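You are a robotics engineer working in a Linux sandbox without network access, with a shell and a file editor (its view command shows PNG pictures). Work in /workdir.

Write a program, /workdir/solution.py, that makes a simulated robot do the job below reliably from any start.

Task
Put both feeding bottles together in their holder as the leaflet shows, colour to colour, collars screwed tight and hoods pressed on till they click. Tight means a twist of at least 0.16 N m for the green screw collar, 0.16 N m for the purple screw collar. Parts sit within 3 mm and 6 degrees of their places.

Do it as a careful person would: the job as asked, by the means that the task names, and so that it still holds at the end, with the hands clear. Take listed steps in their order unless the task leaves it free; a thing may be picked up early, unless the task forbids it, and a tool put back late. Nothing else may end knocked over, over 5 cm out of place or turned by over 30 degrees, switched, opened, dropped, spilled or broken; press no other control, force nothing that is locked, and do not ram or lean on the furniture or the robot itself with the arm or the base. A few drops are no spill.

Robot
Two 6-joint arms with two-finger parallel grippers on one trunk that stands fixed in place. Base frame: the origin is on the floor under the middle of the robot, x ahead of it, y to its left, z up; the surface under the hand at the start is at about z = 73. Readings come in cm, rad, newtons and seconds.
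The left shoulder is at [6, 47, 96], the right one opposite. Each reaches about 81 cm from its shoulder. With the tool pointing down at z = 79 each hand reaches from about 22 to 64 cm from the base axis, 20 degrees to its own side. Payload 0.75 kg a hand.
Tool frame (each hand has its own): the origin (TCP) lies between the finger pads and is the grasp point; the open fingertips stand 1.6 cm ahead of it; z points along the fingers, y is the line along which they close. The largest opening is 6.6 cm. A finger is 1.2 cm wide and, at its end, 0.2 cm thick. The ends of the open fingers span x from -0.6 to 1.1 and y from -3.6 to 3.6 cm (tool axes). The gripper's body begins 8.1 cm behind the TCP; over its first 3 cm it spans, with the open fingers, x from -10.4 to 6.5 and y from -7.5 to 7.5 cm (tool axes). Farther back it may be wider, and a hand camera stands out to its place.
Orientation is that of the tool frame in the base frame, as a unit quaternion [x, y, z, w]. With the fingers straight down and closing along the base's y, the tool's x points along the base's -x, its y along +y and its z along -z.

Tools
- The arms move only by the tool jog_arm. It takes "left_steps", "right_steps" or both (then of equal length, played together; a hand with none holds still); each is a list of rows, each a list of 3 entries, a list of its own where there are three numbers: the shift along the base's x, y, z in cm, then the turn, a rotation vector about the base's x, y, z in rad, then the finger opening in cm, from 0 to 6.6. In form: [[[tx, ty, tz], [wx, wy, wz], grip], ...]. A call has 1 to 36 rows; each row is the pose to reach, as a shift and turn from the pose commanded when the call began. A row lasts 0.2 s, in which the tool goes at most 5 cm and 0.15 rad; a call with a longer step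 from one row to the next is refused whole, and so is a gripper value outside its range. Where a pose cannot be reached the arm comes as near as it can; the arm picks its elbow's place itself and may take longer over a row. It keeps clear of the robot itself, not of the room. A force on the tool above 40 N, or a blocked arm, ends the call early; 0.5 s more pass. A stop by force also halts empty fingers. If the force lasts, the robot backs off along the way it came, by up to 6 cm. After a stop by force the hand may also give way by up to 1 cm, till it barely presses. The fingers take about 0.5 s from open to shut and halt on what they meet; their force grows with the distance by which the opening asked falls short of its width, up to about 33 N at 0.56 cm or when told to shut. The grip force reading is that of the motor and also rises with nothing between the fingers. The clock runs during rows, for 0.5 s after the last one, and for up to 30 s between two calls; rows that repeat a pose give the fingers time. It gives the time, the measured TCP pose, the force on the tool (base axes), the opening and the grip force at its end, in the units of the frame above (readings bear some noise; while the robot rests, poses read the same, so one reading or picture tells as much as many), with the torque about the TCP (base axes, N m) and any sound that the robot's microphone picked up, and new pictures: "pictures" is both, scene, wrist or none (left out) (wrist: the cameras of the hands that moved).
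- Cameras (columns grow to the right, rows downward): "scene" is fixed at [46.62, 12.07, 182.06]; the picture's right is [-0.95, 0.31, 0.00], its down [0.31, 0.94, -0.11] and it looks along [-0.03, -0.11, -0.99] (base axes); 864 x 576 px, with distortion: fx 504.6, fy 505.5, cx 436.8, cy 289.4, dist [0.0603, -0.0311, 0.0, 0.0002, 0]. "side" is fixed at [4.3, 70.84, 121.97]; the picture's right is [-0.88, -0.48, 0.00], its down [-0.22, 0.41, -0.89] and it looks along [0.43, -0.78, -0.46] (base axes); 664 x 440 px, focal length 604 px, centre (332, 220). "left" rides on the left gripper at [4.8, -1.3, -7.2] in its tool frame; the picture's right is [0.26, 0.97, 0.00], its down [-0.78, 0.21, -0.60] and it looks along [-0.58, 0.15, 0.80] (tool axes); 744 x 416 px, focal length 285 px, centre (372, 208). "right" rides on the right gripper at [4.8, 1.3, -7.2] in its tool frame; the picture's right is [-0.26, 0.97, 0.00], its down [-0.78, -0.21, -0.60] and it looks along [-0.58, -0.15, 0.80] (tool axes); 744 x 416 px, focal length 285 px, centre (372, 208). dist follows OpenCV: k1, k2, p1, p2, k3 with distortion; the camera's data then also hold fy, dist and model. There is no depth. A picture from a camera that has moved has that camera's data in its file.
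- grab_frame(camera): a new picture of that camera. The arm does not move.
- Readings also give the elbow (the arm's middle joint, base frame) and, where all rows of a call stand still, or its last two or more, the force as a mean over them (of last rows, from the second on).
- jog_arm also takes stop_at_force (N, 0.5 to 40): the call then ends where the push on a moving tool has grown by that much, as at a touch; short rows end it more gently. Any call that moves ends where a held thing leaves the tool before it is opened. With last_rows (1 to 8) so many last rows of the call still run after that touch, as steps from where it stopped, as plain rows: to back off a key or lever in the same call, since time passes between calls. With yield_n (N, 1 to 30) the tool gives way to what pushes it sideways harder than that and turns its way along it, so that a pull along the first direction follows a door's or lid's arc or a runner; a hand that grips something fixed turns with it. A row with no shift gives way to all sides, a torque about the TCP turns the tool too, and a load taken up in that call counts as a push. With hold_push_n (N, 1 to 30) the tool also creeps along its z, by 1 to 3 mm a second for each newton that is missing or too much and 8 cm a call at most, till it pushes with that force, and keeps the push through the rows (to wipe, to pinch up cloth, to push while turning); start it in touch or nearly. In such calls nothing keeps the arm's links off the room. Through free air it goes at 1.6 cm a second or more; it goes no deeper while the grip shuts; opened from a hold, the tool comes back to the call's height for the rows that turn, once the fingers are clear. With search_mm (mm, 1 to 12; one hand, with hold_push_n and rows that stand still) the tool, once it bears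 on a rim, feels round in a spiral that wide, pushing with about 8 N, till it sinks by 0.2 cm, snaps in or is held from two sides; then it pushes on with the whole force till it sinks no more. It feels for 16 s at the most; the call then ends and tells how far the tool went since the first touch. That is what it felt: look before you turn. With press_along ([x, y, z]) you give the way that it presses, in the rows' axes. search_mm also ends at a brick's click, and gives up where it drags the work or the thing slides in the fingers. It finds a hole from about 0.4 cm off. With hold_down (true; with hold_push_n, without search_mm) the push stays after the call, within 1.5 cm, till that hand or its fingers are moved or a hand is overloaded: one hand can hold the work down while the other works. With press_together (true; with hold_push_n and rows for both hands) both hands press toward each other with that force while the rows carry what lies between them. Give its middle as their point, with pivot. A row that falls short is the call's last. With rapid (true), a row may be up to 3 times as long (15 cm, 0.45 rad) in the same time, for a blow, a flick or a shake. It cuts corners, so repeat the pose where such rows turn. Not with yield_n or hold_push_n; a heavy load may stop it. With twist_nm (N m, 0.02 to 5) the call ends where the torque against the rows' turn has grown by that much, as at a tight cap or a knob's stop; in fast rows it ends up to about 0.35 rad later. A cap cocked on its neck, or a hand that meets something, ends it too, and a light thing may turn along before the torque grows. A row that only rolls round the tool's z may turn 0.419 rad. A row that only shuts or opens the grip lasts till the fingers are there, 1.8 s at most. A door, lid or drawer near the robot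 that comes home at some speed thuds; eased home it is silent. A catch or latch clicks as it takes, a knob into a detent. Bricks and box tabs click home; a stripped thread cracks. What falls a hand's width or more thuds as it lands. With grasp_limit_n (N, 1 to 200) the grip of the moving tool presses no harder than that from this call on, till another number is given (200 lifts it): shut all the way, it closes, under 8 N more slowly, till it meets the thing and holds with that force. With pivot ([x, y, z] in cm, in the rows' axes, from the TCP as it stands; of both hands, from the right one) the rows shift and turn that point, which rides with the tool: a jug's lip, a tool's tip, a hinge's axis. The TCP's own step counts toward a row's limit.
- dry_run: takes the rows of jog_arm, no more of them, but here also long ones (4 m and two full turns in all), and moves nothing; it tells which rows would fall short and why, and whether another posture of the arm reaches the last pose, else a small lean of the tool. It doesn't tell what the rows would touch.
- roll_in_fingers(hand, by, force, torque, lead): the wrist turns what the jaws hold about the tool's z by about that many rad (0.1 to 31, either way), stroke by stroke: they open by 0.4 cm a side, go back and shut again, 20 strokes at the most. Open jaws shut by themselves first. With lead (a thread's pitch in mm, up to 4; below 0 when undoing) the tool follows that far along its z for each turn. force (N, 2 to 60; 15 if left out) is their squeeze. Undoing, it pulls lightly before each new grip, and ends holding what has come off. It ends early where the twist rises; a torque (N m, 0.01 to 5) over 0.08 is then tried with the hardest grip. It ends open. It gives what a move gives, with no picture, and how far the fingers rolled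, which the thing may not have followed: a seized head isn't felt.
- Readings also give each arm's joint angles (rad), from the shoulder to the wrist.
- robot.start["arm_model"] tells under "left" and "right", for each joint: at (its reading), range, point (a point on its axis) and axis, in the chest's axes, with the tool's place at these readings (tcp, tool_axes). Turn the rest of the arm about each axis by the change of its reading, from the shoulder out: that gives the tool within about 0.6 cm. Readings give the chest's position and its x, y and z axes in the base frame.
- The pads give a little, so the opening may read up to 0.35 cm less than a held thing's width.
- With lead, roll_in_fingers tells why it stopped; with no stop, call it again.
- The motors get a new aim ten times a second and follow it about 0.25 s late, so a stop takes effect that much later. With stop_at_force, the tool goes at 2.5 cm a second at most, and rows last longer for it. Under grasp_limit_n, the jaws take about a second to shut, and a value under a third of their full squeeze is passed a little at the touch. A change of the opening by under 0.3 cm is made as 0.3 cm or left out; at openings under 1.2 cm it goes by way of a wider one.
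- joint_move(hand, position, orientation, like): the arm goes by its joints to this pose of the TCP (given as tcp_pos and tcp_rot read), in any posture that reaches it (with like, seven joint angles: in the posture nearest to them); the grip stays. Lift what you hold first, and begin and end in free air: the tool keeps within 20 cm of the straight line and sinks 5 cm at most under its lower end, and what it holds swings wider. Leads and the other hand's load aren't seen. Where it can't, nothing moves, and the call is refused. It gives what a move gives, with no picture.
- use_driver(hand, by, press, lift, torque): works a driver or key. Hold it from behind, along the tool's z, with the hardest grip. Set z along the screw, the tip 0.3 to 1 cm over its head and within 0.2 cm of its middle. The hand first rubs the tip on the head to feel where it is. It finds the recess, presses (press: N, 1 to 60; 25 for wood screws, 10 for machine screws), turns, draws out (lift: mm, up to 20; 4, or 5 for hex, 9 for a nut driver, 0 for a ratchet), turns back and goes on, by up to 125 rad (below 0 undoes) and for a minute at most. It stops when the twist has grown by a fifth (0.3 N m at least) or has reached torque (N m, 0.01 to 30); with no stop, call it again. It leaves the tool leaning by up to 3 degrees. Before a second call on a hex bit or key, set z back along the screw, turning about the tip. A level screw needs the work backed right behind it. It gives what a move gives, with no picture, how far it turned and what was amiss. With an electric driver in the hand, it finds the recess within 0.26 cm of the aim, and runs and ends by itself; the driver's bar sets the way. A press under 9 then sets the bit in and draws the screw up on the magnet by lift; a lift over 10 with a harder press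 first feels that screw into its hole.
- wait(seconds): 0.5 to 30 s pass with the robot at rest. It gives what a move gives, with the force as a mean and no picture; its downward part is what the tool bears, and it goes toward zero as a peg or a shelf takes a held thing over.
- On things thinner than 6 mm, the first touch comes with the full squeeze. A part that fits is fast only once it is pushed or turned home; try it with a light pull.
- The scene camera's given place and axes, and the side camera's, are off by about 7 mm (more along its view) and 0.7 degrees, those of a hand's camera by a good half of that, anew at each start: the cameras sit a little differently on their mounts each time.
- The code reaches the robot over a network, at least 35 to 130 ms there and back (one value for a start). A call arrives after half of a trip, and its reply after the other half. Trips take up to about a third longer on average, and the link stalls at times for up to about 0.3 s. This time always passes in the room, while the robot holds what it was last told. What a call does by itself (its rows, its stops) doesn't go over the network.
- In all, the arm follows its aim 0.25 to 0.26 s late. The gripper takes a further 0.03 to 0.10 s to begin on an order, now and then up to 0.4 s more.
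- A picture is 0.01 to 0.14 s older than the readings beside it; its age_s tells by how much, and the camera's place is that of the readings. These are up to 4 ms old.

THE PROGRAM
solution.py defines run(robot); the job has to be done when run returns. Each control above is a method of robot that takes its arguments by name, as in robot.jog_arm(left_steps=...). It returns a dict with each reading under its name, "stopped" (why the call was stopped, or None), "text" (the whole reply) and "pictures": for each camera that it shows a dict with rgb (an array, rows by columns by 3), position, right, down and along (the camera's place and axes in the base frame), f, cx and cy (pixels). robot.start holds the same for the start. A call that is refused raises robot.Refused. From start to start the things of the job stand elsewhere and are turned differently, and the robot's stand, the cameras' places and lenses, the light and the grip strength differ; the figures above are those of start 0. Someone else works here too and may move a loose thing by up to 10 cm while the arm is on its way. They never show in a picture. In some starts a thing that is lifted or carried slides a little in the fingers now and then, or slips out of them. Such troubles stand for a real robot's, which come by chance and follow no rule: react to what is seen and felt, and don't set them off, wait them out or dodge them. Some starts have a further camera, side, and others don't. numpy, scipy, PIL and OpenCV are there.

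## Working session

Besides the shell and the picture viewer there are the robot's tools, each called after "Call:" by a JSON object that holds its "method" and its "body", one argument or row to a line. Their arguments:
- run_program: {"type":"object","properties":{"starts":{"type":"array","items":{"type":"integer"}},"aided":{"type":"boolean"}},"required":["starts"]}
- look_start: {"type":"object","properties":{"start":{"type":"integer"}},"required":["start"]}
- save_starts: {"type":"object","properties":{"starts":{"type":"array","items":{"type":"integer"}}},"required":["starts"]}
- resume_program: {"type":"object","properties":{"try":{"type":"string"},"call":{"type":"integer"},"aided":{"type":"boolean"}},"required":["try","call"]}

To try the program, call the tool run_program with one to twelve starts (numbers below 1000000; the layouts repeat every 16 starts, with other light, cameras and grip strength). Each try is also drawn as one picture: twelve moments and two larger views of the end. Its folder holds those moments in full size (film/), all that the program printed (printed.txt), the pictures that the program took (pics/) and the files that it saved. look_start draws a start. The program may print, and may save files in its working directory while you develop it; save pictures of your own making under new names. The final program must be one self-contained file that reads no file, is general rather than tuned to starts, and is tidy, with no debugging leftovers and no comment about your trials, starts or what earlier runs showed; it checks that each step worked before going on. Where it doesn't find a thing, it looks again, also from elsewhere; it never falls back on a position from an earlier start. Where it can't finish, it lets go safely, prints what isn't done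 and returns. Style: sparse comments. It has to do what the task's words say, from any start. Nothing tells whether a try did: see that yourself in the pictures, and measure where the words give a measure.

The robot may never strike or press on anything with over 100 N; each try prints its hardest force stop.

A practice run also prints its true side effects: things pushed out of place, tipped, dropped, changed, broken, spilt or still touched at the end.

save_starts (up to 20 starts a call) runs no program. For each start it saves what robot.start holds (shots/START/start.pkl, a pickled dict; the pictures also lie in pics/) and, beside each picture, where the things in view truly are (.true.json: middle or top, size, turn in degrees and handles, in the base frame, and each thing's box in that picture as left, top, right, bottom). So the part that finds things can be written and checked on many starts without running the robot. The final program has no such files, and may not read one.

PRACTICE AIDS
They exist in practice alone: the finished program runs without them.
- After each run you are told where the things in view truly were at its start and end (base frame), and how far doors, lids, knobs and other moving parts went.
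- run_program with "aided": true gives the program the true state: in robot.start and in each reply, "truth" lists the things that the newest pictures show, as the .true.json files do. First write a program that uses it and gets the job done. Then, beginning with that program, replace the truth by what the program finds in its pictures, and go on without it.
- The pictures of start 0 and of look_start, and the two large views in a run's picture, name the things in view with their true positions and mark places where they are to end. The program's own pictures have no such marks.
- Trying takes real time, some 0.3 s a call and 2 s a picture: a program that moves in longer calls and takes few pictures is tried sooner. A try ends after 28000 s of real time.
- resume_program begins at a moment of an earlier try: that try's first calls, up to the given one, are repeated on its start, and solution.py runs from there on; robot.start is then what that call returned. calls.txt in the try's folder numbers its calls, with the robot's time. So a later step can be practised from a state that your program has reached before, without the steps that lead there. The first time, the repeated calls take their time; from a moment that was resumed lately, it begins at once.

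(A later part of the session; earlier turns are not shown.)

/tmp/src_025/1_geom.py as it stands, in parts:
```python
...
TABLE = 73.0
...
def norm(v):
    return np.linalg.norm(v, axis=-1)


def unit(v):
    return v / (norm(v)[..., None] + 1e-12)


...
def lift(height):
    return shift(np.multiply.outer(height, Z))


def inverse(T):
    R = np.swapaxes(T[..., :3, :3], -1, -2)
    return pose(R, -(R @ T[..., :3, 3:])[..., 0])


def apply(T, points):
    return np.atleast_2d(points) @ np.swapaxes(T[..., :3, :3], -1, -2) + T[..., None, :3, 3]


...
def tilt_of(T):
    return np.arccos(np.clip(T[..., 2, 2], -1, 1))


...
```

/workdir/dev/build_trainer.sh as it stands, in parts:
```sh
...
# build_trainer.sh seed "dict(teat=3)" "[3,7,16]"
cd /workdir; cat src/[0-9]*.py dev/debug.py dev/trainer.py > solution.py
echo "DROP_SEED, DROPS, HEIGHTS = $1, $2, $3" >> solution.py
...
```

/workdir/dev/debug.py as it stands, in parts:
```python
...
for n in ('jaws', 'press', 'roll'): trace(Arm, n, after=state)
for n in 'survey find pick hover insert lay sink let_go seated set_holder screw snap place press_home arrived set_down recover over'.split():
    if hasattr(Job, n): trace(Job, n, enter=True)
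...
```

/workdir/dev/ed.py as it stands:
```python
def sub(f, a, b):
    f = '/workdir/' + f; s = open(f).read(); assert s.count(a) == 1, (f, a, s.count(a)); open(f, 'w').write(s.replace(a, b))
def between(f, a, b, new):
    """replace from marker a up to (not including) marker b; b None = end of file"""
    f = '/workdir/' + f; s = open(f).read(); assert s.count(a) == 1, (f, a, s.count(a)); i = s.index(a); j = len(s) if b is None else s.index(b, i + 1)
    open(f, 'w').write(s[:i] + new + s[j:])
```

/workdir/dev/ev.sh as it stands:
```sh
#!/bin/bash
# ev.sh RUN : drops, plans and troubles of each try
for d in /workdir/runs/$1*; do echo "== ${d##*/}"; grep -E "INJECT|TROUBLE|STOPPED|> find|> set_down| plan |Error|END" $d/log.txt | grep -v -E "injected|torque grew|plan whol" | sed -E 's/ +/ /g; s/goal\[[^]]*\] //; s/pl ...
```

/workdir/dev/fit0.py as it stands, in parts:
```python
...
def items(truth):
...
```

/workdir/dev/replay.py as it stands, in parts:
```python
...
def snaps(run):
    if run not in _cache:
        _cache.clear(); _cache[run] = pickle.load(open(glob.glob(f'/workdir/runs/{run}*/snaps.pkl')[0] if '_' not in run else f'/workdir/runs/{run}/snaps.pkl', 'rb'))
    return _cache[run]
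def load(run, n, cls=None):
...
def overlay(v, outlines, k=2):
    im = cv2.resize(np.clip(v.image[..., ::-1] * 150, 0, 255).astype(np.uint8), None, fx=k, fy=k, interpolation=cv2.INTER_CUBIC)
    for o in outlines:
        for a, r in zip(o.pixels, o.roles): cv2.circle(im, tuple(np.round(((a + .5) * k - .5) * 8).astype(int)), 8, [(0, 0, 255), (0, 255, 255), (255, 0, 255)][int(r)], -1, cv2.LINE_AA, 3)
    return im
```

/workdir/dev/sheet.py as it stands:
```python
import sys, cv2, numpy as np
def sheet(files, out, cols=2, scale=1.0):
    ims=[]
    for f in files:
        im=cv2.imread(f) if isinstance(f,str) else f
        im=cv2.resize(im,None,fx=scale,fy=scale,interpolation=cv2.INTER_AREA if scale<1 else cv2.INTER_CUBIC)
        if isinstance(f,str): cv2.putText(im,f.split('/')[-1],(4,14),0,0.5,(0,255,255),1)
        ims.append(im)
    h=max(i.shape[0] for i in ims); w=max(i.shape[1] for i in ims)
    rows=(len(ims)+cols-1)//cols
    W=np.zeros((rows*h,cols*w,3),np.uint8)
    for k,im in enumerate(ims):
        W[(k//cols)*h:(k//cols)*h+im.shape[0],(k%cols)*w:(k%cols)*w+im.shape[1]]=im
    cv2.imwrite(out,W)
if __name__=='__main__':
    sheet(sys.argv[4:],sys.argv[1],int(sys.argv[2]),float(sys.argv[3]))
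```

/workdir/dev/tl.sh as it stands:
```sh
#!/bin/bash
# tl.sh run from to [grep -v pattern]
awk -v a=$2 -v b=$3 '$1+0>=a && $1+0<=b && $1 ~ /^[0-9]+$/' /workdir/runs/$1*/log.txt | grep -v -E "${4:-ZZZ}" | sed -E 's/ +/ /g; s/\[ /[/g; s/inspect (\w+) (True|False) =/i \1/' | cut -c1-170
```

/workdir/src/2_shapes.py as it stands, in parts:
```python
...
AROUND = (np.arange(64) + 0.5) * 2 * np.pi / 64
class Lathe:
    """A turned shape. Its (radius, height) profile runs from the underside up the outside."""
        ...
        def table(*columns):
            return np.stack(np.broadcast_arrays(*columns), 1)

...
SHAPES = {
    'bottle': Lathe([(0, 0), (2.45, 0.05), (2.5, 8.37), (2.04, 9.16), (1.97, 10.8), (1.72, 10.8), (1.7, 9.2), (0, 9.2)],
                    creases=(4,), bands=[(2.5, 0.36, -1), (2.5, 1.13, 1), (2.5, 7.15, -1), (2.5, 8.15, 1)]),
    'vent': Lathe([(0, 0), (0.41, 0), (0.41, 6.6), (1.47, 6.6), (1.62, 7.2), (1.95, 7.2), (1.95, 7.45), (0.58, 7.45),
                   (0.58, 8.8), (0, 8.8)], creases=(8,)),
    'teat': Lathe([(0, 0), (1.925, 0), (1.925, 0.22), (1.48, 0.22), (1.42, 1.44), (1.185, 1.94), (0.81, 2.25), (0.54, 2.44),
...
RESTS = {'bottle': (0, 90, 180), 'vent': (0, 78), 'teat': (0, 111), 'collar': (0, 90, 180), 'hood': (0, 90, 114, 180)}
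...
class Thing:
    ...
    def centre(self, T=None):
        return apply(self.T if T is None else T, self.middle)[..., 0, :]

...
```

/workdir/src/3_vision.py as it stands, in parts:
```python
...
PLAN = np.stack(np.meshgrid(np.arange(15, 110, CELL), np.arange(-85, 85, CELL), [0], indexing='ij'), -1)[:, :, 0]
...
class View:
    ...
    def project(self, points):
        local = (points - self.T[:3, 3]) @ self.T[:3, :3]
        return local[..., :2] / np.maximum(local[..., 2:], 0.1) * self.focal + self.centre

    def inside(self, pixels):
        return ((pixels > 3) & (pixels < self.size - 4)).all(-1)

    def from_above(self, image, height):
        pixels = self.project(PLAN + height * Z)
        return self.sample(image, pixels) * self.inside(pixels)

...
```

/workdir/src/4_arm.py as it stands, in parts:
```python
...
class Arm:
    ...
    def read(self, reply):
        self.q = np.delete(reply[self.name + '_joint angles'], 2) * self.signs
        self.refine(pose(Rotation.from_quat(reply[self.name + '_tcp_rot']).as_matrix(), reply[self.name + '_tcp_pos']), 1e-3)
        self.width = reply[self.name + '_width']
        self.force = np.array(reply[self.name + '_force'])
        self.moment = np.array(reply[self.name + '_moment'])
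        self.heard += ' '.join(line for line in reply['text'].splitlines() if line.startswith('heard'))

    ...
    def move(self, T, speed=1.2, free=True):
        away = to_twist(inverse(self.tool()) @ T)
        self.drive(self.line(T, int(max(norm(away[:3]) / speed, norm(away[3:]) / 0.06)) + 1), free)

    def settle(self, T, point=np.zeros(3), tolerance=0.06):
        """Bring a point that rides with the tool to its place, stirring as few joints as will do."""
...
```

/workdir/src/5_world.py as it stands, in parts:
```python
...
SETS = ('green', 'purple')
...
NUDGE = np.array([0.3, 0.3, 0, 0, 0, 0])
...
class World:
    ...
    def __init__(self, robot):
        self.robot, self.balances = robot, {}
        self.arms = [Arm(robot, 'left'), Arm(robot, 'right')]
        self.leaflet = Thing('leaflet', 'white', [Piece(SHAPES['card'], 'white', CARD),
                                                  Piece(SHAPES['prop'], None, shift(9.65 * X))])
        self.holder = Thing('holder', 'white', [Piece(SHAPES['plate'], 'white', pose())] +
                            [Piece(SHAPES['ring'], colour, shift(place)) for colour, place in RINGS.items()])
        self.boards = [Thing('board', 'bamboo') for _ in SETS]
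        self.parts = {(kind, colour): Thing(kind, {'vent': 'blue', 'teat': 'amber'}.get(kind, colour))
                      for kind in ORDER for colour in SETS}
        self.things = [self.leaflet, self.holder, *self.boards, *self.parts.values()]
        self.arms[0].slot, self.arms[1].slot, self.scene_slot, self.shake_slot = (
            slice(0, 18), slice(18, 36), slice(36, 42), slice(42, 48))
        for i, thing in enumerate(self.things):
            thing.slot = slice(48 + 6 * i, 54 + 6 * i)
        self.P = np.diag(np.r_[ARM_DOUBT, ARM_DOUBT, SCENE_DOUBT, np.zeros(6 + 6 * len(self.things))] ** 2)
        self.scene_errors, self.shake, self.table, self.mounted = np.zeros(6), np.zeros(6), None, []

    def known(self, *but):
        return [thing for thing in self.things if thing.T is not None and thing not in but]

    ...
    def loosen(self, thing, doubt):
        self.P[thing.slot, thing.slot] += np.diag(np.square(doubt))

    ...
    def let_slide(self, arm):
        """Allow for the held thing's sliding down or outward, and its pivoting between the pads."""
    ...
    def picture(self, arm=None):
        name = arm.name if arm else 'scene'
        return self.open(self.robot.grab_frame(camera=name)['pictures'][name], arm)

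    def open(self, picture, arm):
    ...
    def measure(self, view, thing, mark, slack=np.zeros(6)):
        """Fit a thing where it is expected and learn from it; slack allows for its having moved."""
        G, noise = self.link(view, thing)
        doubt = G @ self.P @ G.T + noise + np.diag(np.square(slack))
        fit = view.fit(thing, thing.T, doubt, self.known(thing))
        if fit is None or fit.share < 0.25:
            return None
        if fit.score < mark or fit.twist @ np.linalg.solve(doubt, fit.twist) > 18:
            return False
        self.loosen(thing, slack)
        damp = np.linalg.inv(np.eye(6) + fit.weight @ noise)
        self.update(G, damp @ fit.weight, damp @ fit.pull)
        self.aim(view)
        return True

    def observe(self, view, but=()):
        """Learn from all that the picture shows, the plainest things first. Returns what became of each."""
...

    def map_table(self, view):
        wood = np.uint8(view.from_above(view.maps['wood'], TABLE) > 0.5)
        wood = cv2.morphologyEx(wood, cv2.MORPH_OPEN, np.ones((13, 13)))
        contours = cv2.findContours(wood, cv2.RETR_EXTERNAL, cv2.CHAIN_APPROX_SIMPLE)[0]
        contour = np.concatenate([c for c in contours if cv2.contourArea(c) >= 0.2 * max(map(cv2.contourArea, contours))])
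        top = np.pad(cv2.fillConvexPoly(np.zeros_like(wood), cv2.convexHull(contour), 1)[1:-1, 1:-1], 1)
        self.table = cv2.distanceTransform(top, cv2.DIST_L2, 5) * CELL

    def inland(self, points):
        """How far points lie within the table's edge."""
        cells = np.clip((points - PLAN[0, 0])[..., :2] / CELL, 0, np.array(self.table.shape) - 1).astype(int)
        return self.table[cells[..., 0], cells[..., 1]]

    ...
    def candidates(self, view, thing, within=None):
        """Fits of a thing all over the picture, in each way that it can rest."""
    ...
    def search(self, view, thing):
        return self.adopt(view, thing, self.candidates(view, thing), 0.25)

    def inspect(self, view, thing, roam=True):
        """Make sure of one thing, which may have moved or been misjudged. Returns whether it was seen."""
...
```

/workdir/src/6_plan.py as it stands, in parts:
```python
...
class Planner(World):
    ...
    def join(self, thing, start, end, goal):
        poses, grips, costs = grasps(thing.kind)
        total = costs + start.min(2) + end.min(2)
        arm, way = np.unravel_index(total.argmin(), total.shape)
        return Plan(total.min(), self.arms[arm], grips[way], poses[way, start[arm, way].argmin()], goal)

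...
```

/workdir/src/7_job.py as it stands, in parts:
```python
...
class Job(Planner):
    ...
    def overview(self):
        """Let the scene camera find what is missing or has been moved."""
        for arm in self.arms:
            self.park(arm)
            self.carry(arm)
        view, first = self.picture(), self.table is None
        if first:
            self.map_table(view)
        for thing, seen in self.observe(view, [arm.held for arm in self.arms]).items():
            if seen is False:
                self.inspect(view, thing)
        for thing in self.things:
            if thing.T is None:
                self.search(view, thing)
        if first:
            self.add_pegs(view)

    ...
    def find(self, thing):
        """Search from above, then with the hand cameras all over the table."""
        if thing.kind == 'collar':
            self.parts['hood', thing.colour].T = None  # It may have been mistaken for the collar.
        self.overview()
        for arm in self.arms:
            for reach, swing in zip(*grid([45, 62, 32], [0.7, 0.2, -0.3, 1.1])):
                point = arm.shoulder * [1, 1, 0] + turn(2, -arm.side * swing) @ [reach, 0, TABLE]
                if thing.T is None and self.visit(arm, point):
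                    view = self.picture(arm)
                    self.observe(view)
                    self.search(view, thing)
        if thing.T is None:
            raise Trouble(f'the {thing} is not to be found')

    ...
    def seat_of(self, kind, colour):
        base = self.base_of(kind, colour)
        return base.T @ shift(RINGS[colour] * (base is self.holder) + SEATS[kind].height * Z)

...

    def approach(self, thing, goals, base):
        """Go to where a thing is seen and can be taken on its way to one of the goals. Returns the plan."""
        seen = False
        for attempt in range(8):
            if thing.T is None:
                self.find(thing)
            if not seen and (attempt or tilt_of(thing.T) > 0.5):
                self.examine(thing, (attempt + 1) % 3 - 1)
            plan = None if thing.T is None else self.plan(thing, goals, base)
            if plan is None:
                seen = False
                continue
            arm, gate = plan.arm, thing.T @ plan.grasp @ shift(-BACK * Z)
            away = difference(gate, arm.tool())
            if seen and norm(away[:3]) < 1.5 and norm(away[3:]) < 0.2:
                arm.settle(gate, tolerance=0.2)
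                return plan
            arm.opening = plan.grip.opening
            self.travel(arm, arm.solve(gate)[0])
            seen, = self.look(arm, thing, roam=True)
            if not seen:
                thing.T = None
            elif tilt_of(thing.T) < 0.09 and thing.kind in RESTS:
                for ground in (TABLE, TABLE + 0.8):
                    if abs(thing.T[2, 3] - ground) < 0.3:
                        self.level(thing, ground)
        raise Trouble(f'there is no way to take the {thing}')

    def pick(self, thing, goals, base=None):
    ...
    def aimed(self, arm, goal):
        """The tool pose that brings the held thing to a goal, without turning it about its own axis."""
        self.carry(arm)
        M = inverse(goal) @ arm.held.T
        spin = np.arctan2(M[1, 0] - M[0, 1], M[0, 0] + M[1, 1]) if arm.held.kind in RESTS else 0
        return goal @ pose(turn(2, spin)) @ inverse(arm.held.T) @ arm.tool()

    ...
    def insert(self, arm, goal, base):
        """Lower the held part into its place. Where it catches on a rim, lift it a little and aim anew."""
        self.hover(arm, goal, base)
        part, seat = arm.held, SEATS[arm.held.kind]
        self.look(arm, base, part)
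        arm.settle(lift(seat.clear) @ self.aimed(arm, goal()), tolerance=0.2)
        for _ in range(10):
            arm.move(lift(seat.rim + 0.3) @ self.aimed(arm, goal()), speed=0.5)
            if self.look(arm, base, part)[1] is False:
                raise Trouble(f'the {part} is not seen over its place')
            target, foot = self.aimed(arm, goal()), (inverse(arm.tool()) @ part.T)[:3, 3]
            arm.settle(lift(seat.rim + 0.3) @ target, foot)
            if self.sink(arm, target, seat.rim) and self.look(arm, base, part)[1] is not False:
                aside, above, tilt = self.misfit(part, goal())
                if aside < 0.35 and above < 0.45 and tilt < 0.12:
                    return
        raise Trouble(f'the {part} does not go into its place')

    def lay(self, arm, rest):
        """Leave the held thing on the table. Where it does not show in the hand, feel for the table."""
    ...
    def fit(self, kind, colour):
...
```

```bash
cd /workdir; cat > /tmp/t1.py <<'E'
exec(open('/workdir/dev/replay.py').read())
ims=[]
for run,n,c in [('033_start13',194,'green'),('030_start8',None,'green'),('029_start4',None,'purple'),('030_start21',None,'green')]:
    if n is None:
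        best=[]
        for s in snaps(run):
            t=[x for x in s['truth'] or [] if c in x['name'] and 'banded' in x['name']]
            if s['arm'] and t and abs(t[0]['centre'][2]-79.5)<.15 and any(a['held'] for a in s['arms']): best.append(s['n'])
        n=best[0]
    w,v=load(run,n); b=w.parts['bottle',c]; w.observe(v,[b]); T=w.seat_of('bottle',c)
    print(run,n,apply(inverse(T),v.T[:3,3])[0])
    k=2; im=overlay(v,[],k)
    for r,z,col in [(1.97,10.8,(0,0,255)),(1.72,10.8,(0,255,255)),(1.7,9.2,(255,0,0)),(2.3,0.3,(0,160,0))]:
        for a in v.project(apply(T,np.c_[r*np.cos(AROUND),r*np.sin(AROUND),np.full(64,z)]))[::2]:
            cv2.circle(im,tuple(np.round(((a+.5)*k-.5)*8).astype(int)),8,col,-1,cv2.LINE_AA,3)
    m=(v.project(apply(T,Z*9))[0]*k).astype(int); y=max(m[1]-250,0); ims.append(im[y:y+500,m[0]-250:m[0]+250])
cv2.imwrite('/tmp/a.png',np.vstack([np.hstack(ims[:2]),np.hstack(ims[2:])]))
E
python3 /tmp/t1.py
```

```text
033_start13 194 [-1.13  1.63 16.2 ]
030_start8 153 [-7.09 -1.08 12.37]
029_start4 218 [-25.38  20.2   18.92]
030_start21 83 [-5.5 -4.5 12. ]
```

View /tmp/a.png

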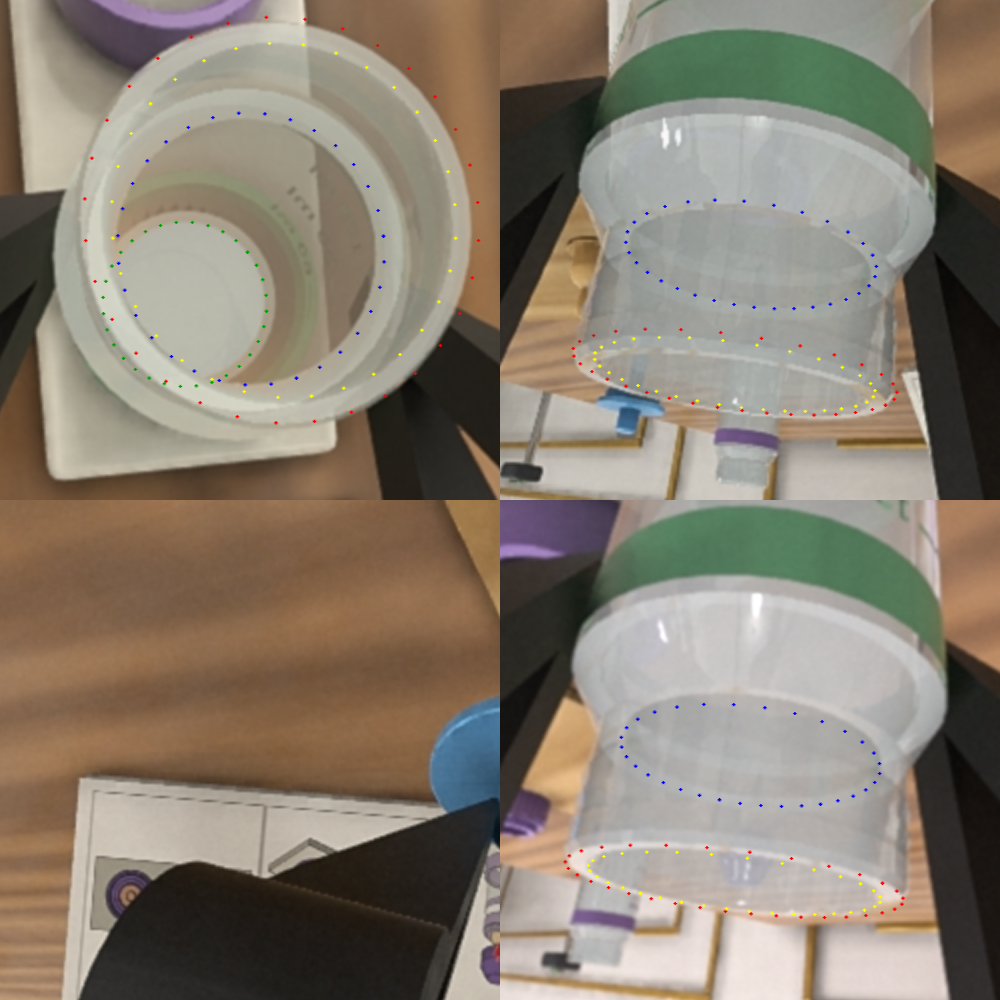

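```bash
cd /workdir; cat > dev/t_held.py <<'E'
"""relative error of a held bottle over the holder, replayed along each try with several shapes"""
exec(open('/workdir/dev/replay.py').read())
B=[(2.5, 0.36, -1), (2.5, 1.13, 1), (2.5, 7.15, -1), (2.5, 8.15, 1)]
OUT=[(0, 0), (2.45, 0.05), (2.5, 8.37), (2.04, 9.16), (1.97, 10.8), (1.72, 10.8)]
MODELS={'old':SHAPES['bottle']}
for r,z,rn in [(2.4,0.3,1.66),(2.45,0.2,1.66),(2.35,0.4,1.62)]:
    MODELS[f'{r},{z},{rn}']=Lathe(OUT+[(rn,9.2),(r,8.3),(r,z),(0,z)],creases=(4,8),bands=B)
for run in sys.argv[1:]:
    res={}
    for s in snaps(run):
        if not s['arm'] or not any(a['held'] in (72,78) for a in s['arms']): continue
        for name,m in MODELS.items():
            SHAPES['bottle']=m
            w,v=load(run,s); b=v.arm.held
            if b is None or tilt_of(b.T)>.2 or min(norm((b.T[:3,3]-w.seat_of('bottle',c)[:3,3])) for c in SETS)>5: break
            w.let_slide(v.arm); w.loosen(b,[.1,.1,0,.02,.02,0]); w.observe(v,[b]); ok=w.inspect(v,b,False)
            t=[x for x in w.truth if b.colour in x['name'] and 'banded' in x['name']]; h=[x for x in w.truth if 'holder' in x['name']]
            if not t or not h: continue
            e=(apply(b.T,Z*5.4)[0]-t[0]['centre'])-(apply(w.holder.T,Z*1.75)[0]-h[0]['centre'])
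            eye=apply(inverse(b.T),v.T[:3,3])[0]
            res.setdefault((b.colour[0],int(norm(eye[:2])/2)*2),{}).setdefault(name,[]).append((norm(e[:2])*10,np.degrees(tilt_of(b.T))-t[0]['tilt'],bool(ok)))
    for k,d in res.items(): print(run,k,len(d['old']),' | '.join(f"{np.sqrt(np.mean(np.square(x)[:,0])):.1f}mm {np.sqrt(np.mean(np.square(x)[:,1])):.1f}d {np.mean(np.array(x)[:,2]):.1f}" for x in d.values()),flush=True)
E
python3 dev/t_held.py 033_start13 033_start7 033_start21 029_start1 029_start4 030_start8 030_start10 032_start21 032_start7 030_start11
```

```text
033_start13 ('g', 0) 10 1.8mm 1.3d 1.0 | 0.9mm 0.4d 1.0 | 0.8mm 0.3d 1.0 | 0.9mm 0.6d 1.0
033_start13 ('g', 2) 7 2.1mm 1.3d 1.0 | 1.0mm 0.6d 1.0 | 0.9mm 0.4d 1.0 | 1.1mm 0.7d 1.0
033_start7 ('g', 0) 3 2.1mm 1.7d 1.0 | 1.5mm 0.3d 1.0 | 1.3mm 0.2d 1.0 | 1.8mm 0.4d 1.0
033_start7 ('p', 0) 24 4.8mm 12.3d 1.0 | 4.0mm 11.7d 0.7 | 4.0mm 11.7d 0.7 | 4.0mm 11.7d 0.7
033_start21 ('g', 0) 6 1.5mm 0.7d 1.0 | 1.0mm 0.4d 1.0 | 0.9mm 0.4d 1.0 | 1.1mm 0.5d 1.0
033_start21 ('g', 2) 1 0.6mm 0.3d 1.0 | 0.7mm 0.5d 1.0 | 0.5mm 0.6d 1.0 | 0.8mm 0.4d 1.0
033_start21 ('p', 0) 3 1.7mm 1.7d 1.0 | 0.6mm 0.5d 1.0 | 0.4mm 0.4d 1.0 | 0.6mm 0.7d 1.0
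029_start1 ('g', 4) 3 0.8mm 0.5d 1.0 | 0.8mm 0.5d 1.0 | 0.8mm 0.5d 1.0 | 0.8mm 0.5d 1.0
029_start1 ('p', 0) 7 1.4mm 0.6d 1.0 | 1.2mm 0.5d 1.0 | 1.3mm 0.5d 1.0 | 1.4mm 0.8d 0.7
029_start4 ('g', 6) 2 0.6mm 0.2d 1.0 | 0.6mm 0.2d 1.0 | 0.6mm 0.2d 1.0 | 0.6mm 0.2d 1.0
029_start4 ('g', 8) 1 0.6mm 0.9d 1.0 | 0.6mm 0.9d 1.0 | 0.6mm 0.9d 1.0 | 0.6mm 0.9d 1.0
029_start4 ('p', 0) 6 3.0mm 1.7d 1.0 | 1.3mm 1.1d 1.0 | 1.2mm 1.2d 1.0 | 1.4mm 0.9d 1.0
029_start4 ('p', 2) 2 6.0mm 1.2d 1.0
030_start8 ('g', 6) 7 0.9mm 0.9d 1.0 | 0.9mm 0.9d 1.0 | 0.9mm 0.9d 1.0 | 0.9mm 0.9d 1.0
030_start8 ('p', 6) 3 0.8mm 0.6d 1.0 | 0.8mm 0.6d 1.0 | 0.8mm 0.6d 1.0 | 0.8mm 0.6d 1.0
030_start10 ('g', 4) 3 0.4mm 0.6d 1.0 | 0.4mm 0.6d 1.0 | 0.4mm 0.6d 1.0 | 0.4mm 0.6d 1.0
030_start10 ('p', 0) 3 2.0mm 1.3d 1.0 | 1.0mm 0.4d 1.0 | 0.6mm 0.4d 1.0 | 1.0mm 0.5d 1.0
032_start21 ('g', 6) 7 0.8mm 0.7d 1.0 | 0.8mm 0.7d 1.0 | 0.8mm 0.7d 1.0 | 0.8mm 0.7d 1.0
032_start21 ('p', 4) 3 0.7mm 0.5d 1.0 | 0.7mm 0.5d 1.0 | 0.7mm 0.5d 1.0 | 0.7mm 0.5d 1.0
032_start7 ('g', 6) 2 30.6mm 41.9d 0.0 | 30.6mm 41.9d 0.0 | 30.6mm 41.9d 0.0 | 30.6mm 41.9d 0.0
032_start7 ('g', 8) 33 2.0mm 1.1d 0.7 | 2.0mm 1.1d 0.7 | 2.0mm 1.1d 0.7 | 2.0mm 1.1d 0.7
030_start11 ('g', 4) 3 0.7mm 0.3d 1.0 | 0.7mm 0.2d 1.0 | 0.7mm 0.2d 1.0 | 0.7mm 0.2d 1.0
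030_start11 ('p', 4) 3 0.7mm 0.5d 1.0 | 0.7mm 0.5d 1.0 | 0.7mm 0.5d 1.0 | 0.7mm 0.5d 1.0
```

```bash
cd /workdir; PYTHONPATH=dev python3 - <<'E'
from ed import *
sub('src/2_shapes.py', """(1.72, 10.8), (1.7, 9.2), (0, 9.2)],
                    creases=(4,), bands=""", """(1.72, 10.8), (1.66, 9.2),
                     (2.45, 8.3), (2.45, 0.2), (0, 0.2)], creases=(4, 8),
                    bands=""")
E
dev/tl.sh 033_start7 180 420 'settle|pic[0-9]| move |i whol|> sink|travel' | cut -c1-135 | head -75
```

```text
183 i whol 0.76/0.17 tw[-0.04 -0.44 0.03] at [43.31 -6.58 73.02] tilt 0.0 true [43.0, -7.0, 74.8] 0 err [3.13 4.24 -0.26]
183 i pbot True 0.57/0.84 tw[0.11 0.07 0.04] at [46.45 -10.27 76.88] tilt 0.2 true [46.1, -10.6, 82.3] 0 err [3.48 3.14 -0.18]
197 < sink R 2.25 = True 
198 i whol True 0.77/0.28 tw[-0.06 -0.49 0.34] at [43.31 -6.59 73.03] tilt 0.1 true [43.0, -7.0, 74.8] 0 err [3.06 4.08 -0.22]
198 i pbot True 0.44/0.83 tw[0.59 -3.46 0.25] at [46.52 -11.09 74.19] tilt 3.8 true [46.1, -10.7, 79.6] 0 err [3.57 -0.41 -0.17]
198 misfit pbot = (0.43 0.05 0.07) 
200 i whol 0.74/0.17 tw[0.71 0.3 -0.2 ] at [43.3 -6.59 73.03] tilt 0.1 true [43.1, -6.9, 74.8] 0 err [2.02 3.1 -0.22]
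200 i pbot True 0.40/0.83 tw[0.34 -1.92 0.13] at [46.34 -10.88 76.54] tilt 2.3 true [45.9, -10.5, 81.9] 4 err [4.13 -1.62 0.4 ]
210 < sink R 2.25 = False 
212 i whol 0.76/0.13 tw[1.25 0.54 -0.02] at [43.3 -6.59 73.03] tilt 0.1 true [43.1, -6.9, 74.8] 0 err [2.02 3.08 -0.22]
212 i pbot True 0.41/0.83 tw[-0.04 1.05 -0.17] at [46.43 -10.11 76.64] tilt 0.6 true [46.0, -10.1, 82.1] 6 err [4.24 -0.71 -0.59]
217 < sink R 2.25 = False 
219 i whol 0.77/0.14 tw[1.14 0.44 -0.07] at [43.3 -6.59 73.03] tilt 0.1 true [43.1, -6.9, 74.8] 0 err [2.02 3.07 -0.22]
219 i pbot True 0.37/0.84 tw[2.67 -1.45 0.93] at [47.01 -10.79 76.96] tilt 3.3 true [46.0, -10.4, 82.3] 5 err [7.21 -2.61 0.55]
229 < sink R 2.25 = False 
231 i whol 0.78/0.12 tw[1.01 0.39 -0.08] at [43.3 -6.59 73.03] tilt 0.1 true [43.1, -6.9, 74.8] 0 err [2.02 3.06 -0.22]
231 i pbot True 0.39/0.81 tw[-0.77 1.7 -0.46] at [46.36 -10.19 76.44] tilt 1.3 true [45.8, -10.2, 81.8] 7 err [5.89 -1.08 0.42]
241 < sink R 2.25 = False 
243 i whol 0.78/0.12 tw[0.9 0.76 -0.11] at [43.3 -6.59 73.03] tilt 0.1 true [43.1, -6.9, 74.8] 0 err [2.02 3.07 -0.22]
243 i pbot True 0.39/0.81 tw[-0.38 1. -0.12] at [46.36 -10.08 76.74] tilt 1.4 true [45.8, -10.3, 82.2] 6 err [5.72 0.87 -0.61]
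247 < sink R 2.25 = False 
249 i whol 0.77/0.15 tw[0.97 0.5 0.09] at [43.3 -6.59 73.03] tilt 0.1 true [43.1, -6.9, 74.8] 0 err [2.02 3.07 -0.22]
249 i pbot True 0.44/0.81 tw[-0.24 0.34 -0.03] at [46.31 -10.52 76.65] tilt 0.6 true [45.8, -10.6, 82.0] 5 err [5.44 0.41 0.47]
254 < sink R 2.25 = False 
256 i whol 0.77/0.13 tw[1.08 0.46 -0.12] at [43.3 -6.59 73.03] tilt 0.1 true [43.1, -6.9, 74.8] 0 err [2.02 3.07 -0.22]
256 i pbot True 0.42/0.81 tw[-0.14 -0.48 -0.01] at [46.37 -10.44 76.75] tilt 0.1 true [45.8, -10.4, 82.1] 5 err [5.69 -0.26 0.49]
263 < sink R 2.25 = False 
265 i whol 0.76/0.15 tw[0.93 0.4 -0.24] at [43.3 -6.59 73.03] tilt 0.1 true [43.1, -6.9, 74.8] 0 err [2.02 3.06 -0.22]
265 i pbot True 0.45/0.82 tw[-0.34 0.5 -0.19] at [46.14 -10.44 76.57] tilt 0.3 true [45.7, -10.5, 82.0] 4 err [4.65 0.6 -0.27]
275 < sink R 2.25 = False 
277 i whol 0.72/0.16 tw[1. 0.52 -0.22] at [43.3 -6.59 73.03] tilt 0.1 true [43.1, -6.9, 74.8] 0 err [2.02 3.06 -0.22]
277 i pbot True 0.44/0.83 tw[-0.21 0.25 -0.07] at [46.19 -10.53 76.39] tilt 0.7 true [45.8, -10.6, 81.8] 4 err [4.61 0.65 -0.07]
281 < sink R 2.25 = False 
281 TROUBLE the purple bottle does not go into its place
281 TROUBLE the purple bottle does not go into its place
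281 > recover 
282 jaws R 0 200 = w4.9 at [46.6 -10.64 84.15] F[-3.2 -3.4 2.2] M[-0.06 0.04 -0.01] q5 1.48 lag 3
283 > place bottle purple
283 > insert R whol
283 > hover R whol
285 i whol True 0.68/0.33 tw[-0.41 1.07 0.04] at [43.29 -6.55 73.03] tilt 0.1 true [43.1, -6.9, 74.8] 0 err [1.88 3.52 -0.2 ]
285 ADOPT pbot mark 0.55 [-0.48 0.41 0. 2.44 2.91 -0.01]
285 i pbot True 0.63/0.87 tw[0.04 0.03 0.02] at [54.94 -13.1 80.56] tilt 3.5 true [54.9, -13.7, 85.9] 4 err [3.01 3.87 0.49]
287 i whol 0.75/0.20 tw[0.25 0.12 -0.31] at [43.29 -6.55 73.03] tilt 0.1 true [43.1, -6.9, 74.8] 0 err [1.89 3.51 -0.2 ]
287 i pbot True 0.51/0.81 tw[-0.02 0.06 0.06] at [46.28 -10.44 78.42] tilt 0.2 true [46.0, -10.8, 83.9] 0 err [2.76 3.76 -0.82]
290 i whol 0.78/0.21 tw[0.45 0.42 -0.01] at [43.29 -6.55 73.03] tilt 0.1 true [43.1, -6.9, 74.8] 0 err [1.89 3.52 -0.2 ]
290 i pbot True 0.43/0.81 tw[0.15 -0.05 0. ] at [46.39 -10.22 76.94] tilt 0.3 true [46.1, -10.6, 82.4] 0 err [2.64 3.69 -0.63]
304 < sink R 2.25 = True 
305 i whol True 0.75/0.25 tw[0.04 -0.01 0.27] at [43.29 -6.55 73.03] tilt 0.1 true [43.1, -6.9, 74.8] 0 err [1.88 3.53 -0.18]
305 ADOPT pbot mark 0.54 [-3.3 0.73 0.62 3.98 19.34 -0.55]
305 i pbot True 0.48/0.82 tw[-5.78 3.65 2.41] at [43.09 -9.64 74.73] tilt 19.8 true [46.1, -10.7, 79.5] 0 err [-12.21 6.59 3.07]
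305 misfit pbot = (1.42 0.27 0.35) 
307 i whol 0.78/0.21 tw[9.33 -2.82 -0.36] at [43.29 -6.54 73.03] tilt 0.1 true [44.0, -7.2, 74.8] 0 err [-7.11 6.55 -0.19]
307 i pbot True 0.40/0.84 tw[0.2 2.17 0.1 ] at [46.24 -10.02 76.65] tilt 2.4 true [47.4, -11.1, 82.3] 19 err [-11.36 8.59 -2.5 ]
318 < sink R 2.25 = False 
320 i whol 0.78/0.18 tw[9.29 -2.78 -0.26] at [43.29 -6.54 73.03] tilt 0.1 true [44.0, -7.2, 74.8] 0 err [-7.13 6.61 -0.18]
320 i pbot True 0.41/0.84 tw[-0. 0.15 0.53] at [46.07 -10.27 76.52] tilt 0.3 true [47.3, -11.2, 82.1] 20 err [-12.08 9.13 -1.84]
324 < sink R 2.25 = False 
326 i whol 0.68/0.17 tw[9.38 -2.75 -0.31] at [43.29 -6.54 73.03] tilt 0.1 true [44.0, -7.2, 74.8] 0 err [-7.15 6.61 -0.18]
326 i pbot True 0.43/0.84 tw[0.04 0.81 0.02] at [46.29 -10.3 76.68] tilt 0.9 true [47.5, -11.4, 82.3] 20 err [-11.95 10.15 -2.19]
329 < sink R 2.25 = False 
331 i whol 0.74/0.17 tw[9.5 -2.63 -0.15] at [43.29 -6.54 73.03] tilt 0.1 true [44.0, -7.2, 74.8] 0 err [-7.15 6.63 -0.18]
331 i pbot True 0.40/0.84 tw[0.52 0.44 -0.06] at [46.52 -10.07 76.91] tilt 1.4 true [47.5, -11.2, 82.6] 21 err [-10.81 10.41 -2.94]
338 < sink R 2.25 = False 
340 i whol 0.67/0.14 tw[9.41 -2.8 -0.19] at [43.29 -6.54 73.03] tilt 0.1 true [44.0, -7.2, 74.8] 0 err [-7.15 6.63 -0.18]
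340 i pbot True 0.49/0.85 tw[0.05 0.26 0.15] at [46.42 -10.43 76.71] tilt 0.2 true [47.5, -11.5, 82.3] 21 err [-10.98 10.67 -1.88]
348 < sink R 2.25 = False 
350 i whol 0.73/0.15 tw[9.41 -2.81 -0.25] at [43.29 -6.54 73.03] tilt 0.1 true [44.0, -7.2, 74.8] 0 err [-7.15 6.63 -0.18]
350 i pbot True 0.42/0.85 tw[0.15 0.12 0.01] at [46.26 -10.29 76.6 ] tilt 0.1 true [47.4, -11.4, 82.2] 20 err [-11.38 10.98 -2.02]
352 < sink R 2.25 = False 
354 i whol 0.76/0.13 tw[9.42 -2.66 -0.24] at [43.29 -6.54 73.03] tilt 0.1 true [44.0, -7.2, 74.8] 0 err [-7.16 6.64 -0.19]
354 i pbot True 0.40/0.85 tw[0.05 0.05 -0.02] at [46.4 -10.47 76.52] tilt 0.1 true [47.5, -11.5, 82.1] 20 err [-11.03 10.32 -1.83]
360 < sink R 2.25 = False 
362 i whol 0.71/0.15 tw[9.32 -2.57 -0.27] at [43.29 -6.53 73.03] tilt 0.1 true [44.0, -7.2, 74.8] 0 err [-7.16 6.67 -0.19]
362 i pbot True 0.40/0.85 tw[0.02 0.26 -0.11] at [46.36 -10.33 76.64] tilt 0.2 true [47.4, -11.4, 82.3] 20 err [-10.53 10.53 -2.57]
```

```bash
cd /workdir; PYTHONPATH=dev python3 - <<'E'
from ed import *
sub('src/7_job.py', """        arm.settle(lift(seat.clear) @ self.aimed(arm, goal()), tolerance=0.2)
        for _ in range(10):
            arm.move(lift(seat.rim + 0.3) @ self.aimed(arm, goal()), speed=0.5)
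""", """        target = self.aimed(arm, goal())
        arm.settle(lift(seat.clear) @ target, tolerance=0.2)
        for _ in range(8):
            arm.move(lift(seat.rim + 0.3) @ target, speed=0.5)
""")
sub('src/7_job.py', """                if aside < 0.35 and above < 0.45 and tilt < 0.12:
                    return
""", """                if aside < (0.7 if base is self.holder else 0.35) and above < 0.45 and tilt < 0.12:
                    return
            self.loosen(base, NUDGE / 8)
""")
sub('src/5_world.py', "if fit is None or fit.share < 0.25:", "if fit is None or fit.share < (0.12 if thing is self.holder else 0.25):")
E
dev/tl.sh 033_start21 440 520 'settle| move |> sink' | cut -c1-150 | head -50; ls runs/033_start21 | head -80 | tr '\n' ' '
```

```text
442 jaws R 0 20 = w1.08 at [40.03 -25.91 82.21] F[1.4 0.7 1.9] M[0.03 -0.05 0.06] q5 0.01 lag -0
444 pic444 R whol70 bboa81 bboa90 pcol70 ghoo60 atea52
444 i bven True 0.58/0.78 tw[-0.15 1.05 0.16] at [39.91 -25.97 77.38] tilt 0.5 true [39.1, -25.8, 81.9] 1 err [7.93 -2.07 -1.19]
444 < pick bven pbot = plan(0.4 R tip7.8 lean5 goal[48.47 -18.47 77.68] tilt0) 
444 > insert R pbot
445 travel R = [52.07 -53.88 96.03] q[-0.14 0.36 1.4 -0.02 1.36 0.1 ] miss [2.77 7.25 -4.08 -3.27 3.95 -0.44]
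446 travel R = [52.05 -53.72 96.17] q[0.15 0.27 1.74 -0.85 1.11 0.77] miss [1.11 -5.55 0.15 8.26 -2.27 3.23]
447 HEARD heard: thud
448 jaws R 0 20 = w0.0 at [52.02 -53.74 96.32] F[0.4 -0.2 0.5] M[0.02 0.04 -0.02] q5 0.77 lag 5
449 travel R = [51.89 -53.73 101.12] q[0.15 0.21 1.65 -0.81 1.22 0.65] miss [1.92 -0.13 7.96 -4.41 -0.64 4.79]
450 travel R = [24.92 -47.32 105.07] q[-0.01 -0.68 2.19 -0. 1.5 -0.01] miss [-6.64 -25.02 -6.8 -2.96 2.34 -10.31]
451 INJECT drop bven h 14 [52.53 -55.13] went 20.1 tilt 78 z 74.3
451 TROUBLE injected drop
451 TROUBLE injected drop
451 > recover 
452 jaws R 0 20 = w0.0 at [24.9 -47.32 105.05] F[1.7 0.8 1.7] M[-0.01 -0.05 -0.06] q5 -0.01 lag 2
452 > place vent purple
452 > arrived bven purple
453 travel R = [45.72 -21.53 103.91] q[0.57 0.44 1.02 -0.01 1.75 -0.04] miss [5.13 25.39 12.89 -2.33 -9.96 5.49]
454 pic454 R whol83 bboa78 bboa92 gbot67 gcol73 pcol81 ghoo77 phoo77 atea69 atea74
454 i pbot True 0.41/0.42 tw[-0.19 -0.03 0.62] at [48.45 -18.47 74.09] tilt 0.0 true [47.7, -18.3, 79.5] 0 err [7.46 -1.69 -0.14]
454 i bven False 0.00/0.95 tw[0. 0. 0.] at [48.45 -18.47 77.69] tilt 0.0 true [46.3, -8.8, 82.1] 0 err [21.47 -96.7 -0.14]
454 < arrived bven purple = False 
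455 travel R = [24.9 -47.1 105.15] q[-0. -0.67 2.19 0. 1.51 0.01] miss [-0.78 -24.86 -9.5 2.44 5.98 5.15]
456 pic456 None whol80 bboa98 bboa95 wlea96 gbot61 pbot40 gcol74 pcol74 ghoo73 phoo79 atea68 atea56
456 > pick bven pbot
456 > find bven
457 pic457 None whol82 bboa98 bboa95 wlea96 gbot61 pbot40 gcol74 pcol75 ghoo74 phoo77 atea60 atea68
458 travel L = [37.88 21.95 93.13] q[-0.67 0.24 1.69 -0. 1.26 0.06] miss [5.66 16.48 7.28 -7.57 4.51 1.03]
459 pic459 L bboa91 wlea98 gcol59 pcol84 atea70
460 travel L = [46.55 40.05 94.14] q[-0.17 0.22 1.68 0. 1.26 0.06] miss [0.07 2.77 -8.95 -3.69 0.76 0.53]
461 pic461 L bboa92 gcol65 ghoo71 atea68
462 travel L = [44.63 60.35 94.22] q[0.33 0.21 1.69 0. 1.25 0.07] miss [0.86 -7.87 3.65 0.21 -3.74 3.87]
463 pic463 L ghoo66
464 travel L = [25.61 11.12 93.9 ] q[-1.08 0.23 1.68 0. 1.26 0.05] miss [-0.69 3.2 -1.15 -3.54 1.47 -1.79]
465 pic465 L whol65 bboa74 bboa74 gbot73 pbot69 gcol66 pcol63 phoo90 atea!22 atea66
466 travel L = [50.19 11.49 93.54] q[-0.68 0.81 0.73 0.01 1.59 0.05] miss [0.18 0.42 14.1 -0.04 -4.76 -1.36]
467 pic467 L whol67 bboa94 wlea78 ghoo45
468 travel L = [62.15 36.95 94.39] q[-0.18 0.81 0.7 0. 1.61 0.05] miss [0.48 9.53 -30.56 -1.21 17.81 1.33]
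469 pic469 L bboa99 ghoo58
470 travel L = [59.72 64.92 94.19] q[0.32 0.79 0.73 0. 1.59 0.05] miss [-0.21 -8.56 9.49 -2.06 3.41 0.91]
471 pic471 L 
472 travel L = [32.99 -3.3 93.73] q[-1.09 0.82 0.7 0.01 1.59 0.05] miss [-2.01 8.32 -6.21 2.36 -6.87 -0.12]
473 pic473 L whol66 bboa82 pbot71 pcol73 phoo81 atea44
474 travel L = [28.24 29.92 94.68] q[-0.66 -0.19 2.17 0.01 1.17 0.07] miss [-0.33 -15.89 -8.58 -1.91 7.97 5.2 ]
475 pic475 L bboa88 wlea94 gcol61
476 travel L = [33.59 42.7 93.68] q[-0.16 -0.17 2.18 0. 1.16 0.07] miss [0.14 10.15 1.29 -2.15 -4.11 -2.33]
477 pic477 L bboa67 ghoo73 atea34
478 travel L = [32.13 56.43 94.04] q[0.35 -0.19 2.19 0.01 1.16 0.07] miss [-1.17 -8.24 6.81 1.54 -4.34 -6.09]
479 pic479 L atea53
calls.txt film film.png log.txt pics printed.txt sends.pkl snaps.pkl solution.py v005.jpg v007.jpg v009.jpg v011.jpg v013.jpg v015.jpg v017.jpg v019.jpg v022.jpg v024.jpg v026.jpg v028.jpg v030.jpg v032.jpg v034.jpg v036.jpg v039.jpg v048.jpg v051.jpg v056.jpg v059.jpg v061.jpg v064.jpg v071.jpg v081.jpg v083.jpg v085.jpg v087.jpg v090.jpg v097.jpg v100.jpg v102.jpg v107.jpg v119.jpg v129.jpg v140.jpg v146.jpg v159.jpg v162.jpg v164.jpg v166.jpg v168.jpg v170.jpg v177.jpg v185.jpg v195.jpg v197.jpg v198.jpg v200.jpg v202.jpg v204.jpg v206.jpg v208.jpg v210.jpg v212.jpg v214.jpg v216.jpg v218.jpg v220.jpg v222.jpg v225.jpg v227.jpg v229.jpg v231.jpg v233.jpg v235.jpg v237.jpg v239.jpg v241.jpg v243.jpg v245.jpg 
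```

```bash
cd /workdir; cat > /tmp/t1.py <<'E'
exec(open('/workdir/dev/replay.py').read())
p=np.array([40.8,-71.4,74.3]); out=[]
for s in snaps('033_start21'):
    if 456<=s['n']<=510:
        w,v=load('033_start21',s); px=v.project(p)
        if v.inside(px):
            t=w.parts['vent','purple']; t.T=None
            seeds=w.seeds(v,t); c=[f for f in w.candidates(v,t) if f]
            print(s['n'],s['arm'],px,'inland',w.inland(p),[x[:2] for x in seeds][:3],[(round(f.score,2),round(f.share,2),t.centre(f.T)) for f in sorted(c,key=lambda f:-f.score)[:2]]); out.append(s['n'])
E
python3 /tmp/t1.py; python3 dev/sheet.py /tmp/a.png 1 0.55 runs/033_start21/v457.jpg
```

```text
465 left [182.43 403.2 ] inland 0.0 [] []
473 left [181.6  352.62] inland 0.0 [] []
488 right [246.7  108.28] inland 0.0 [] []
502 right [ 99.61 171.45] inland 0.0 [] []
504 right [300.1  211.35] inland 0.0 [] []
```

View /tmp/a.png

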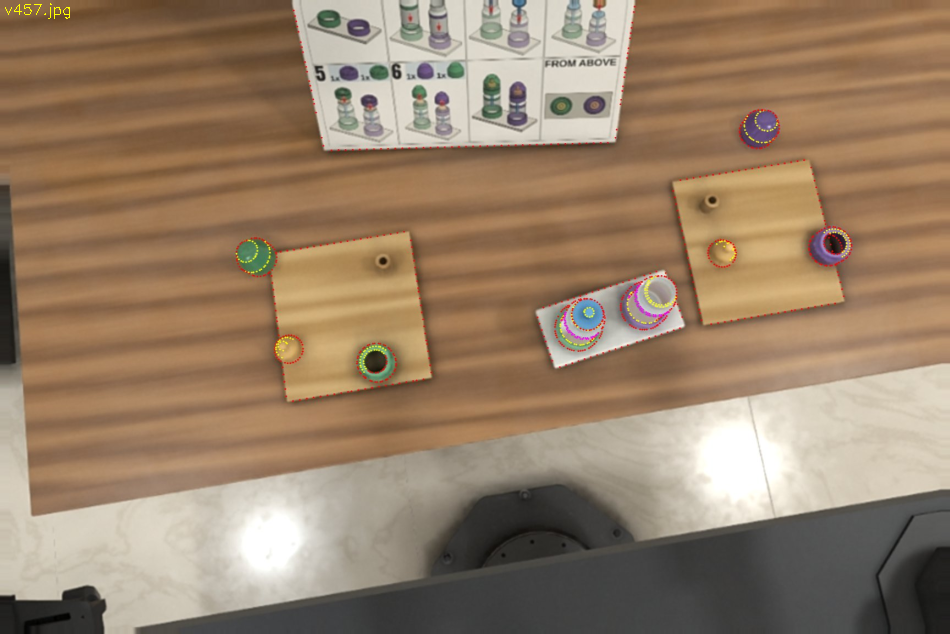

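```bash
cd /workdir; PYTHONPATH=dev python3 - <<'E'
from ed import *
between('src/5_world.py', "    def map_table(self, view):", "        contours = ", """    def map_table(self, view):
        \"\"\"Add the wood that lies well below a camera to the map of the table.\"\"\"
        below = unit(view.T[:3, 3] - PLAN - TABLE * Z)[..., 2] > 0.6
        wood = np.uint8(below & (view.from_above(view.maps['wood'], TABLE) > 0.5))
        wood = cv2.morphologyEx(wood, cv2.MORPH_OPEN, np.ones((13, 13))) | np.uint8(self.table > 0)
""")
sub('src/5_world.py', """        self.scene_errors, self.shake, self.table, self.mounted = np.zeros(6), np.zeros(6), None, []
""", """        self.scene_errors, self.shake = np.zeros(6), np.zeros(6)
        self.table, self.mounted = np.zeros(PLAN.shape[:2]), []
""")
sub('src/7_job.py', "view, first = self.picture(), self.table is None", "view, first = self.picture(), not self.table.any()")
sub('src/7_job.py', """                    self.observe(view)
                    self.search(view, thing)
""", """                    self.observe(view)
                    self.map_table(view)
                    self.search(view, thing)
""")
sub('src/7_job.py', """    def approach(self, thing, goals, base):""", """    def make_room(self, thing):
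        \"\"\"Put aside the nearest loose part that may keep the hand from a thing.\"\"\"
        others = [other for other in self.known(thing, *self.mounted) if other.kind in RESTS]
        for other in sorted(others, key=lambda other: norm(other.centre() - thing.centre()))[:2]:
            rests = [rest for rest in self.rests(other) if norm(other.centre(rest) - thing.centre()) > 15]
            if norm(other.centre() - thing.centre()) < 14 and self.plan(other, rests):
                plan = self.pick(other, rests)
                return self.lay(plan.arm, plan.goal)

    def approach(self, thing, goals, base):""")
sub('src/7_job.py', """            if plan is None:
                seen = False
                continue
""", """            if plan is None:
                if base and attempt % 2 and thing.T is not None:
                    self.make_room(thing)
                seen = False
                continue
""")
sub('dev/debug.py', "recover over'", "recover over make_room'")
sub('dev/ev.sh', "> find|", "> find|> make_room|")
sub('dev/sum.py', "> find|", "> find|> make_room|")
E
cat > /tmp/t1.py <<'E'
exec(open('/workdir/dev/replay.py').read())
p=np.array([40.8,-71.4,74.3]); table=None; ims=[]
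for s in snaps('033_start21'):
    if 458<=s['n']<=510 and s['arm']:
        w,v=load('033_start21',s); px=v.project(p)
        if table is not None: w.table=table
        else: ims.append(w.table>0)
        w.map_table(v); table=w.table
        if v.inside(px):
            t=w.parts['vent','purple']; t.T=None
            print(s['n'],s['arm'],w.inland(p),w.search(v,t), t.T is not None and (t.centre(),np.degrees(tilt_of(t.T))))
for m in (ims[0],table>0):
    print(m.sum()/4,[ (y, PLAN[m[:,int((y+85)*2)],0,0][[0,-1]] if m[:,int((y+85)*2)].any() else None) for y in (-80,-60,-30,0,30,60,70)])
E
python3 /tmp/t1.py; cat dev/t_why.py
```

```text
465 left 0.0 False False
473 left 0.0 False False
488 right 3.0 True (array([ 43.07, -69.54,  74.93]), np.float64(76.70656392432052))
502 right 6.0953493 True (array([ 42.89, -69.14,  75.21]), np.float64(77.43850826743328))
504 right 6.1922493 False False
8848.75 [(-80, None), (-60, array([37. , 90.5])), (-30, array([35. , 95.5])), (0, array([ 35. , 100.5])), (30, array([ 35. , 105.5])), (60, array([ 35.5, 109. ])), (70, None)]
10320.75 [(-80, array([38.5, 76. ])), (-60, array([33. , 94.5])), (-30, array([33. , 99.5])), (0, array([ 33. , 104.5])), (30, array([ 33., 109.])), (60, array([ 33., 109.])), (70, None)]
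"""why has a thing no grasp?  t_why.py run n kind colour"""
exec(open('/workdir/dev/replay.py').read())
from collections import Counter
run, n, kind, colour = sys.argv[1:5]
w, v = load(run, next(s for s in snaps(run) if s['n'] >= int(n))); t = w.parts[kind, colour]
print('axis', t.T[:3, 2], 'foot', t.T[:3, 3], [(str(o), o.centre()) for o in w.known(t) if norm((o.centre() - t.centre())[:2]) < 16])
poses, grips, costs = grasps(kind); tools = t.T @ poses
for arm in w.arms:
    stations = np.array([tools @ shift(-BACK * Z), tools @ shift(-BACK / 2 * Z), tools, lift(3) @ tools])
    q, room = arm.solve(stations); room = room.min(0); down = tools[..., 2, 2] < 0
    fine = (room > 0.02) & down; print(arm.name, 'reachable', fine.sum())
    if not fine.any(): continue
    pts = apply(stations[:, fine], hand_points(GRIPS[kind][0].opening)); gaps = {}
    gaps['table'] = w.clearance(pts, w.things, 8).min(0)
    for o in w.known(t):
        g = w.clearance(pts, [x for x in w.things if x is not o], 8).min(0); gaps[str(o) + str(o.slot.start)] = np.where(g < gaps['table'], g, 9)
    G = np.array(list(gaps.values())); names = list(gaps); idx = np.argwhere(fine)
    for k in np.argsort(-G.min(0))[:6]:
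        i, j = idx[k]; print(f'  tip {grips[i].tip} lean {np.degrees(tilt_of(poses[i, j] @ pose(turn(1, np.pi)))):.0f} world tilt {180 - np.degrees(tilt_of(tools[i, j])):.0f} room {room[i, j]:.2f}', {names[m]: round(G[m, k], 2) for m in range(len(names)) if G[m, k] < 1})
print('start', w.options(t, t.T).min((1, 2)))
cv2.imwrite('/tmp/a.png' if len(sys.argv) < 6 else sys.argv[5], overlay(v, [v.outline(o, o.T, []) for o in w.known()], 1))
```

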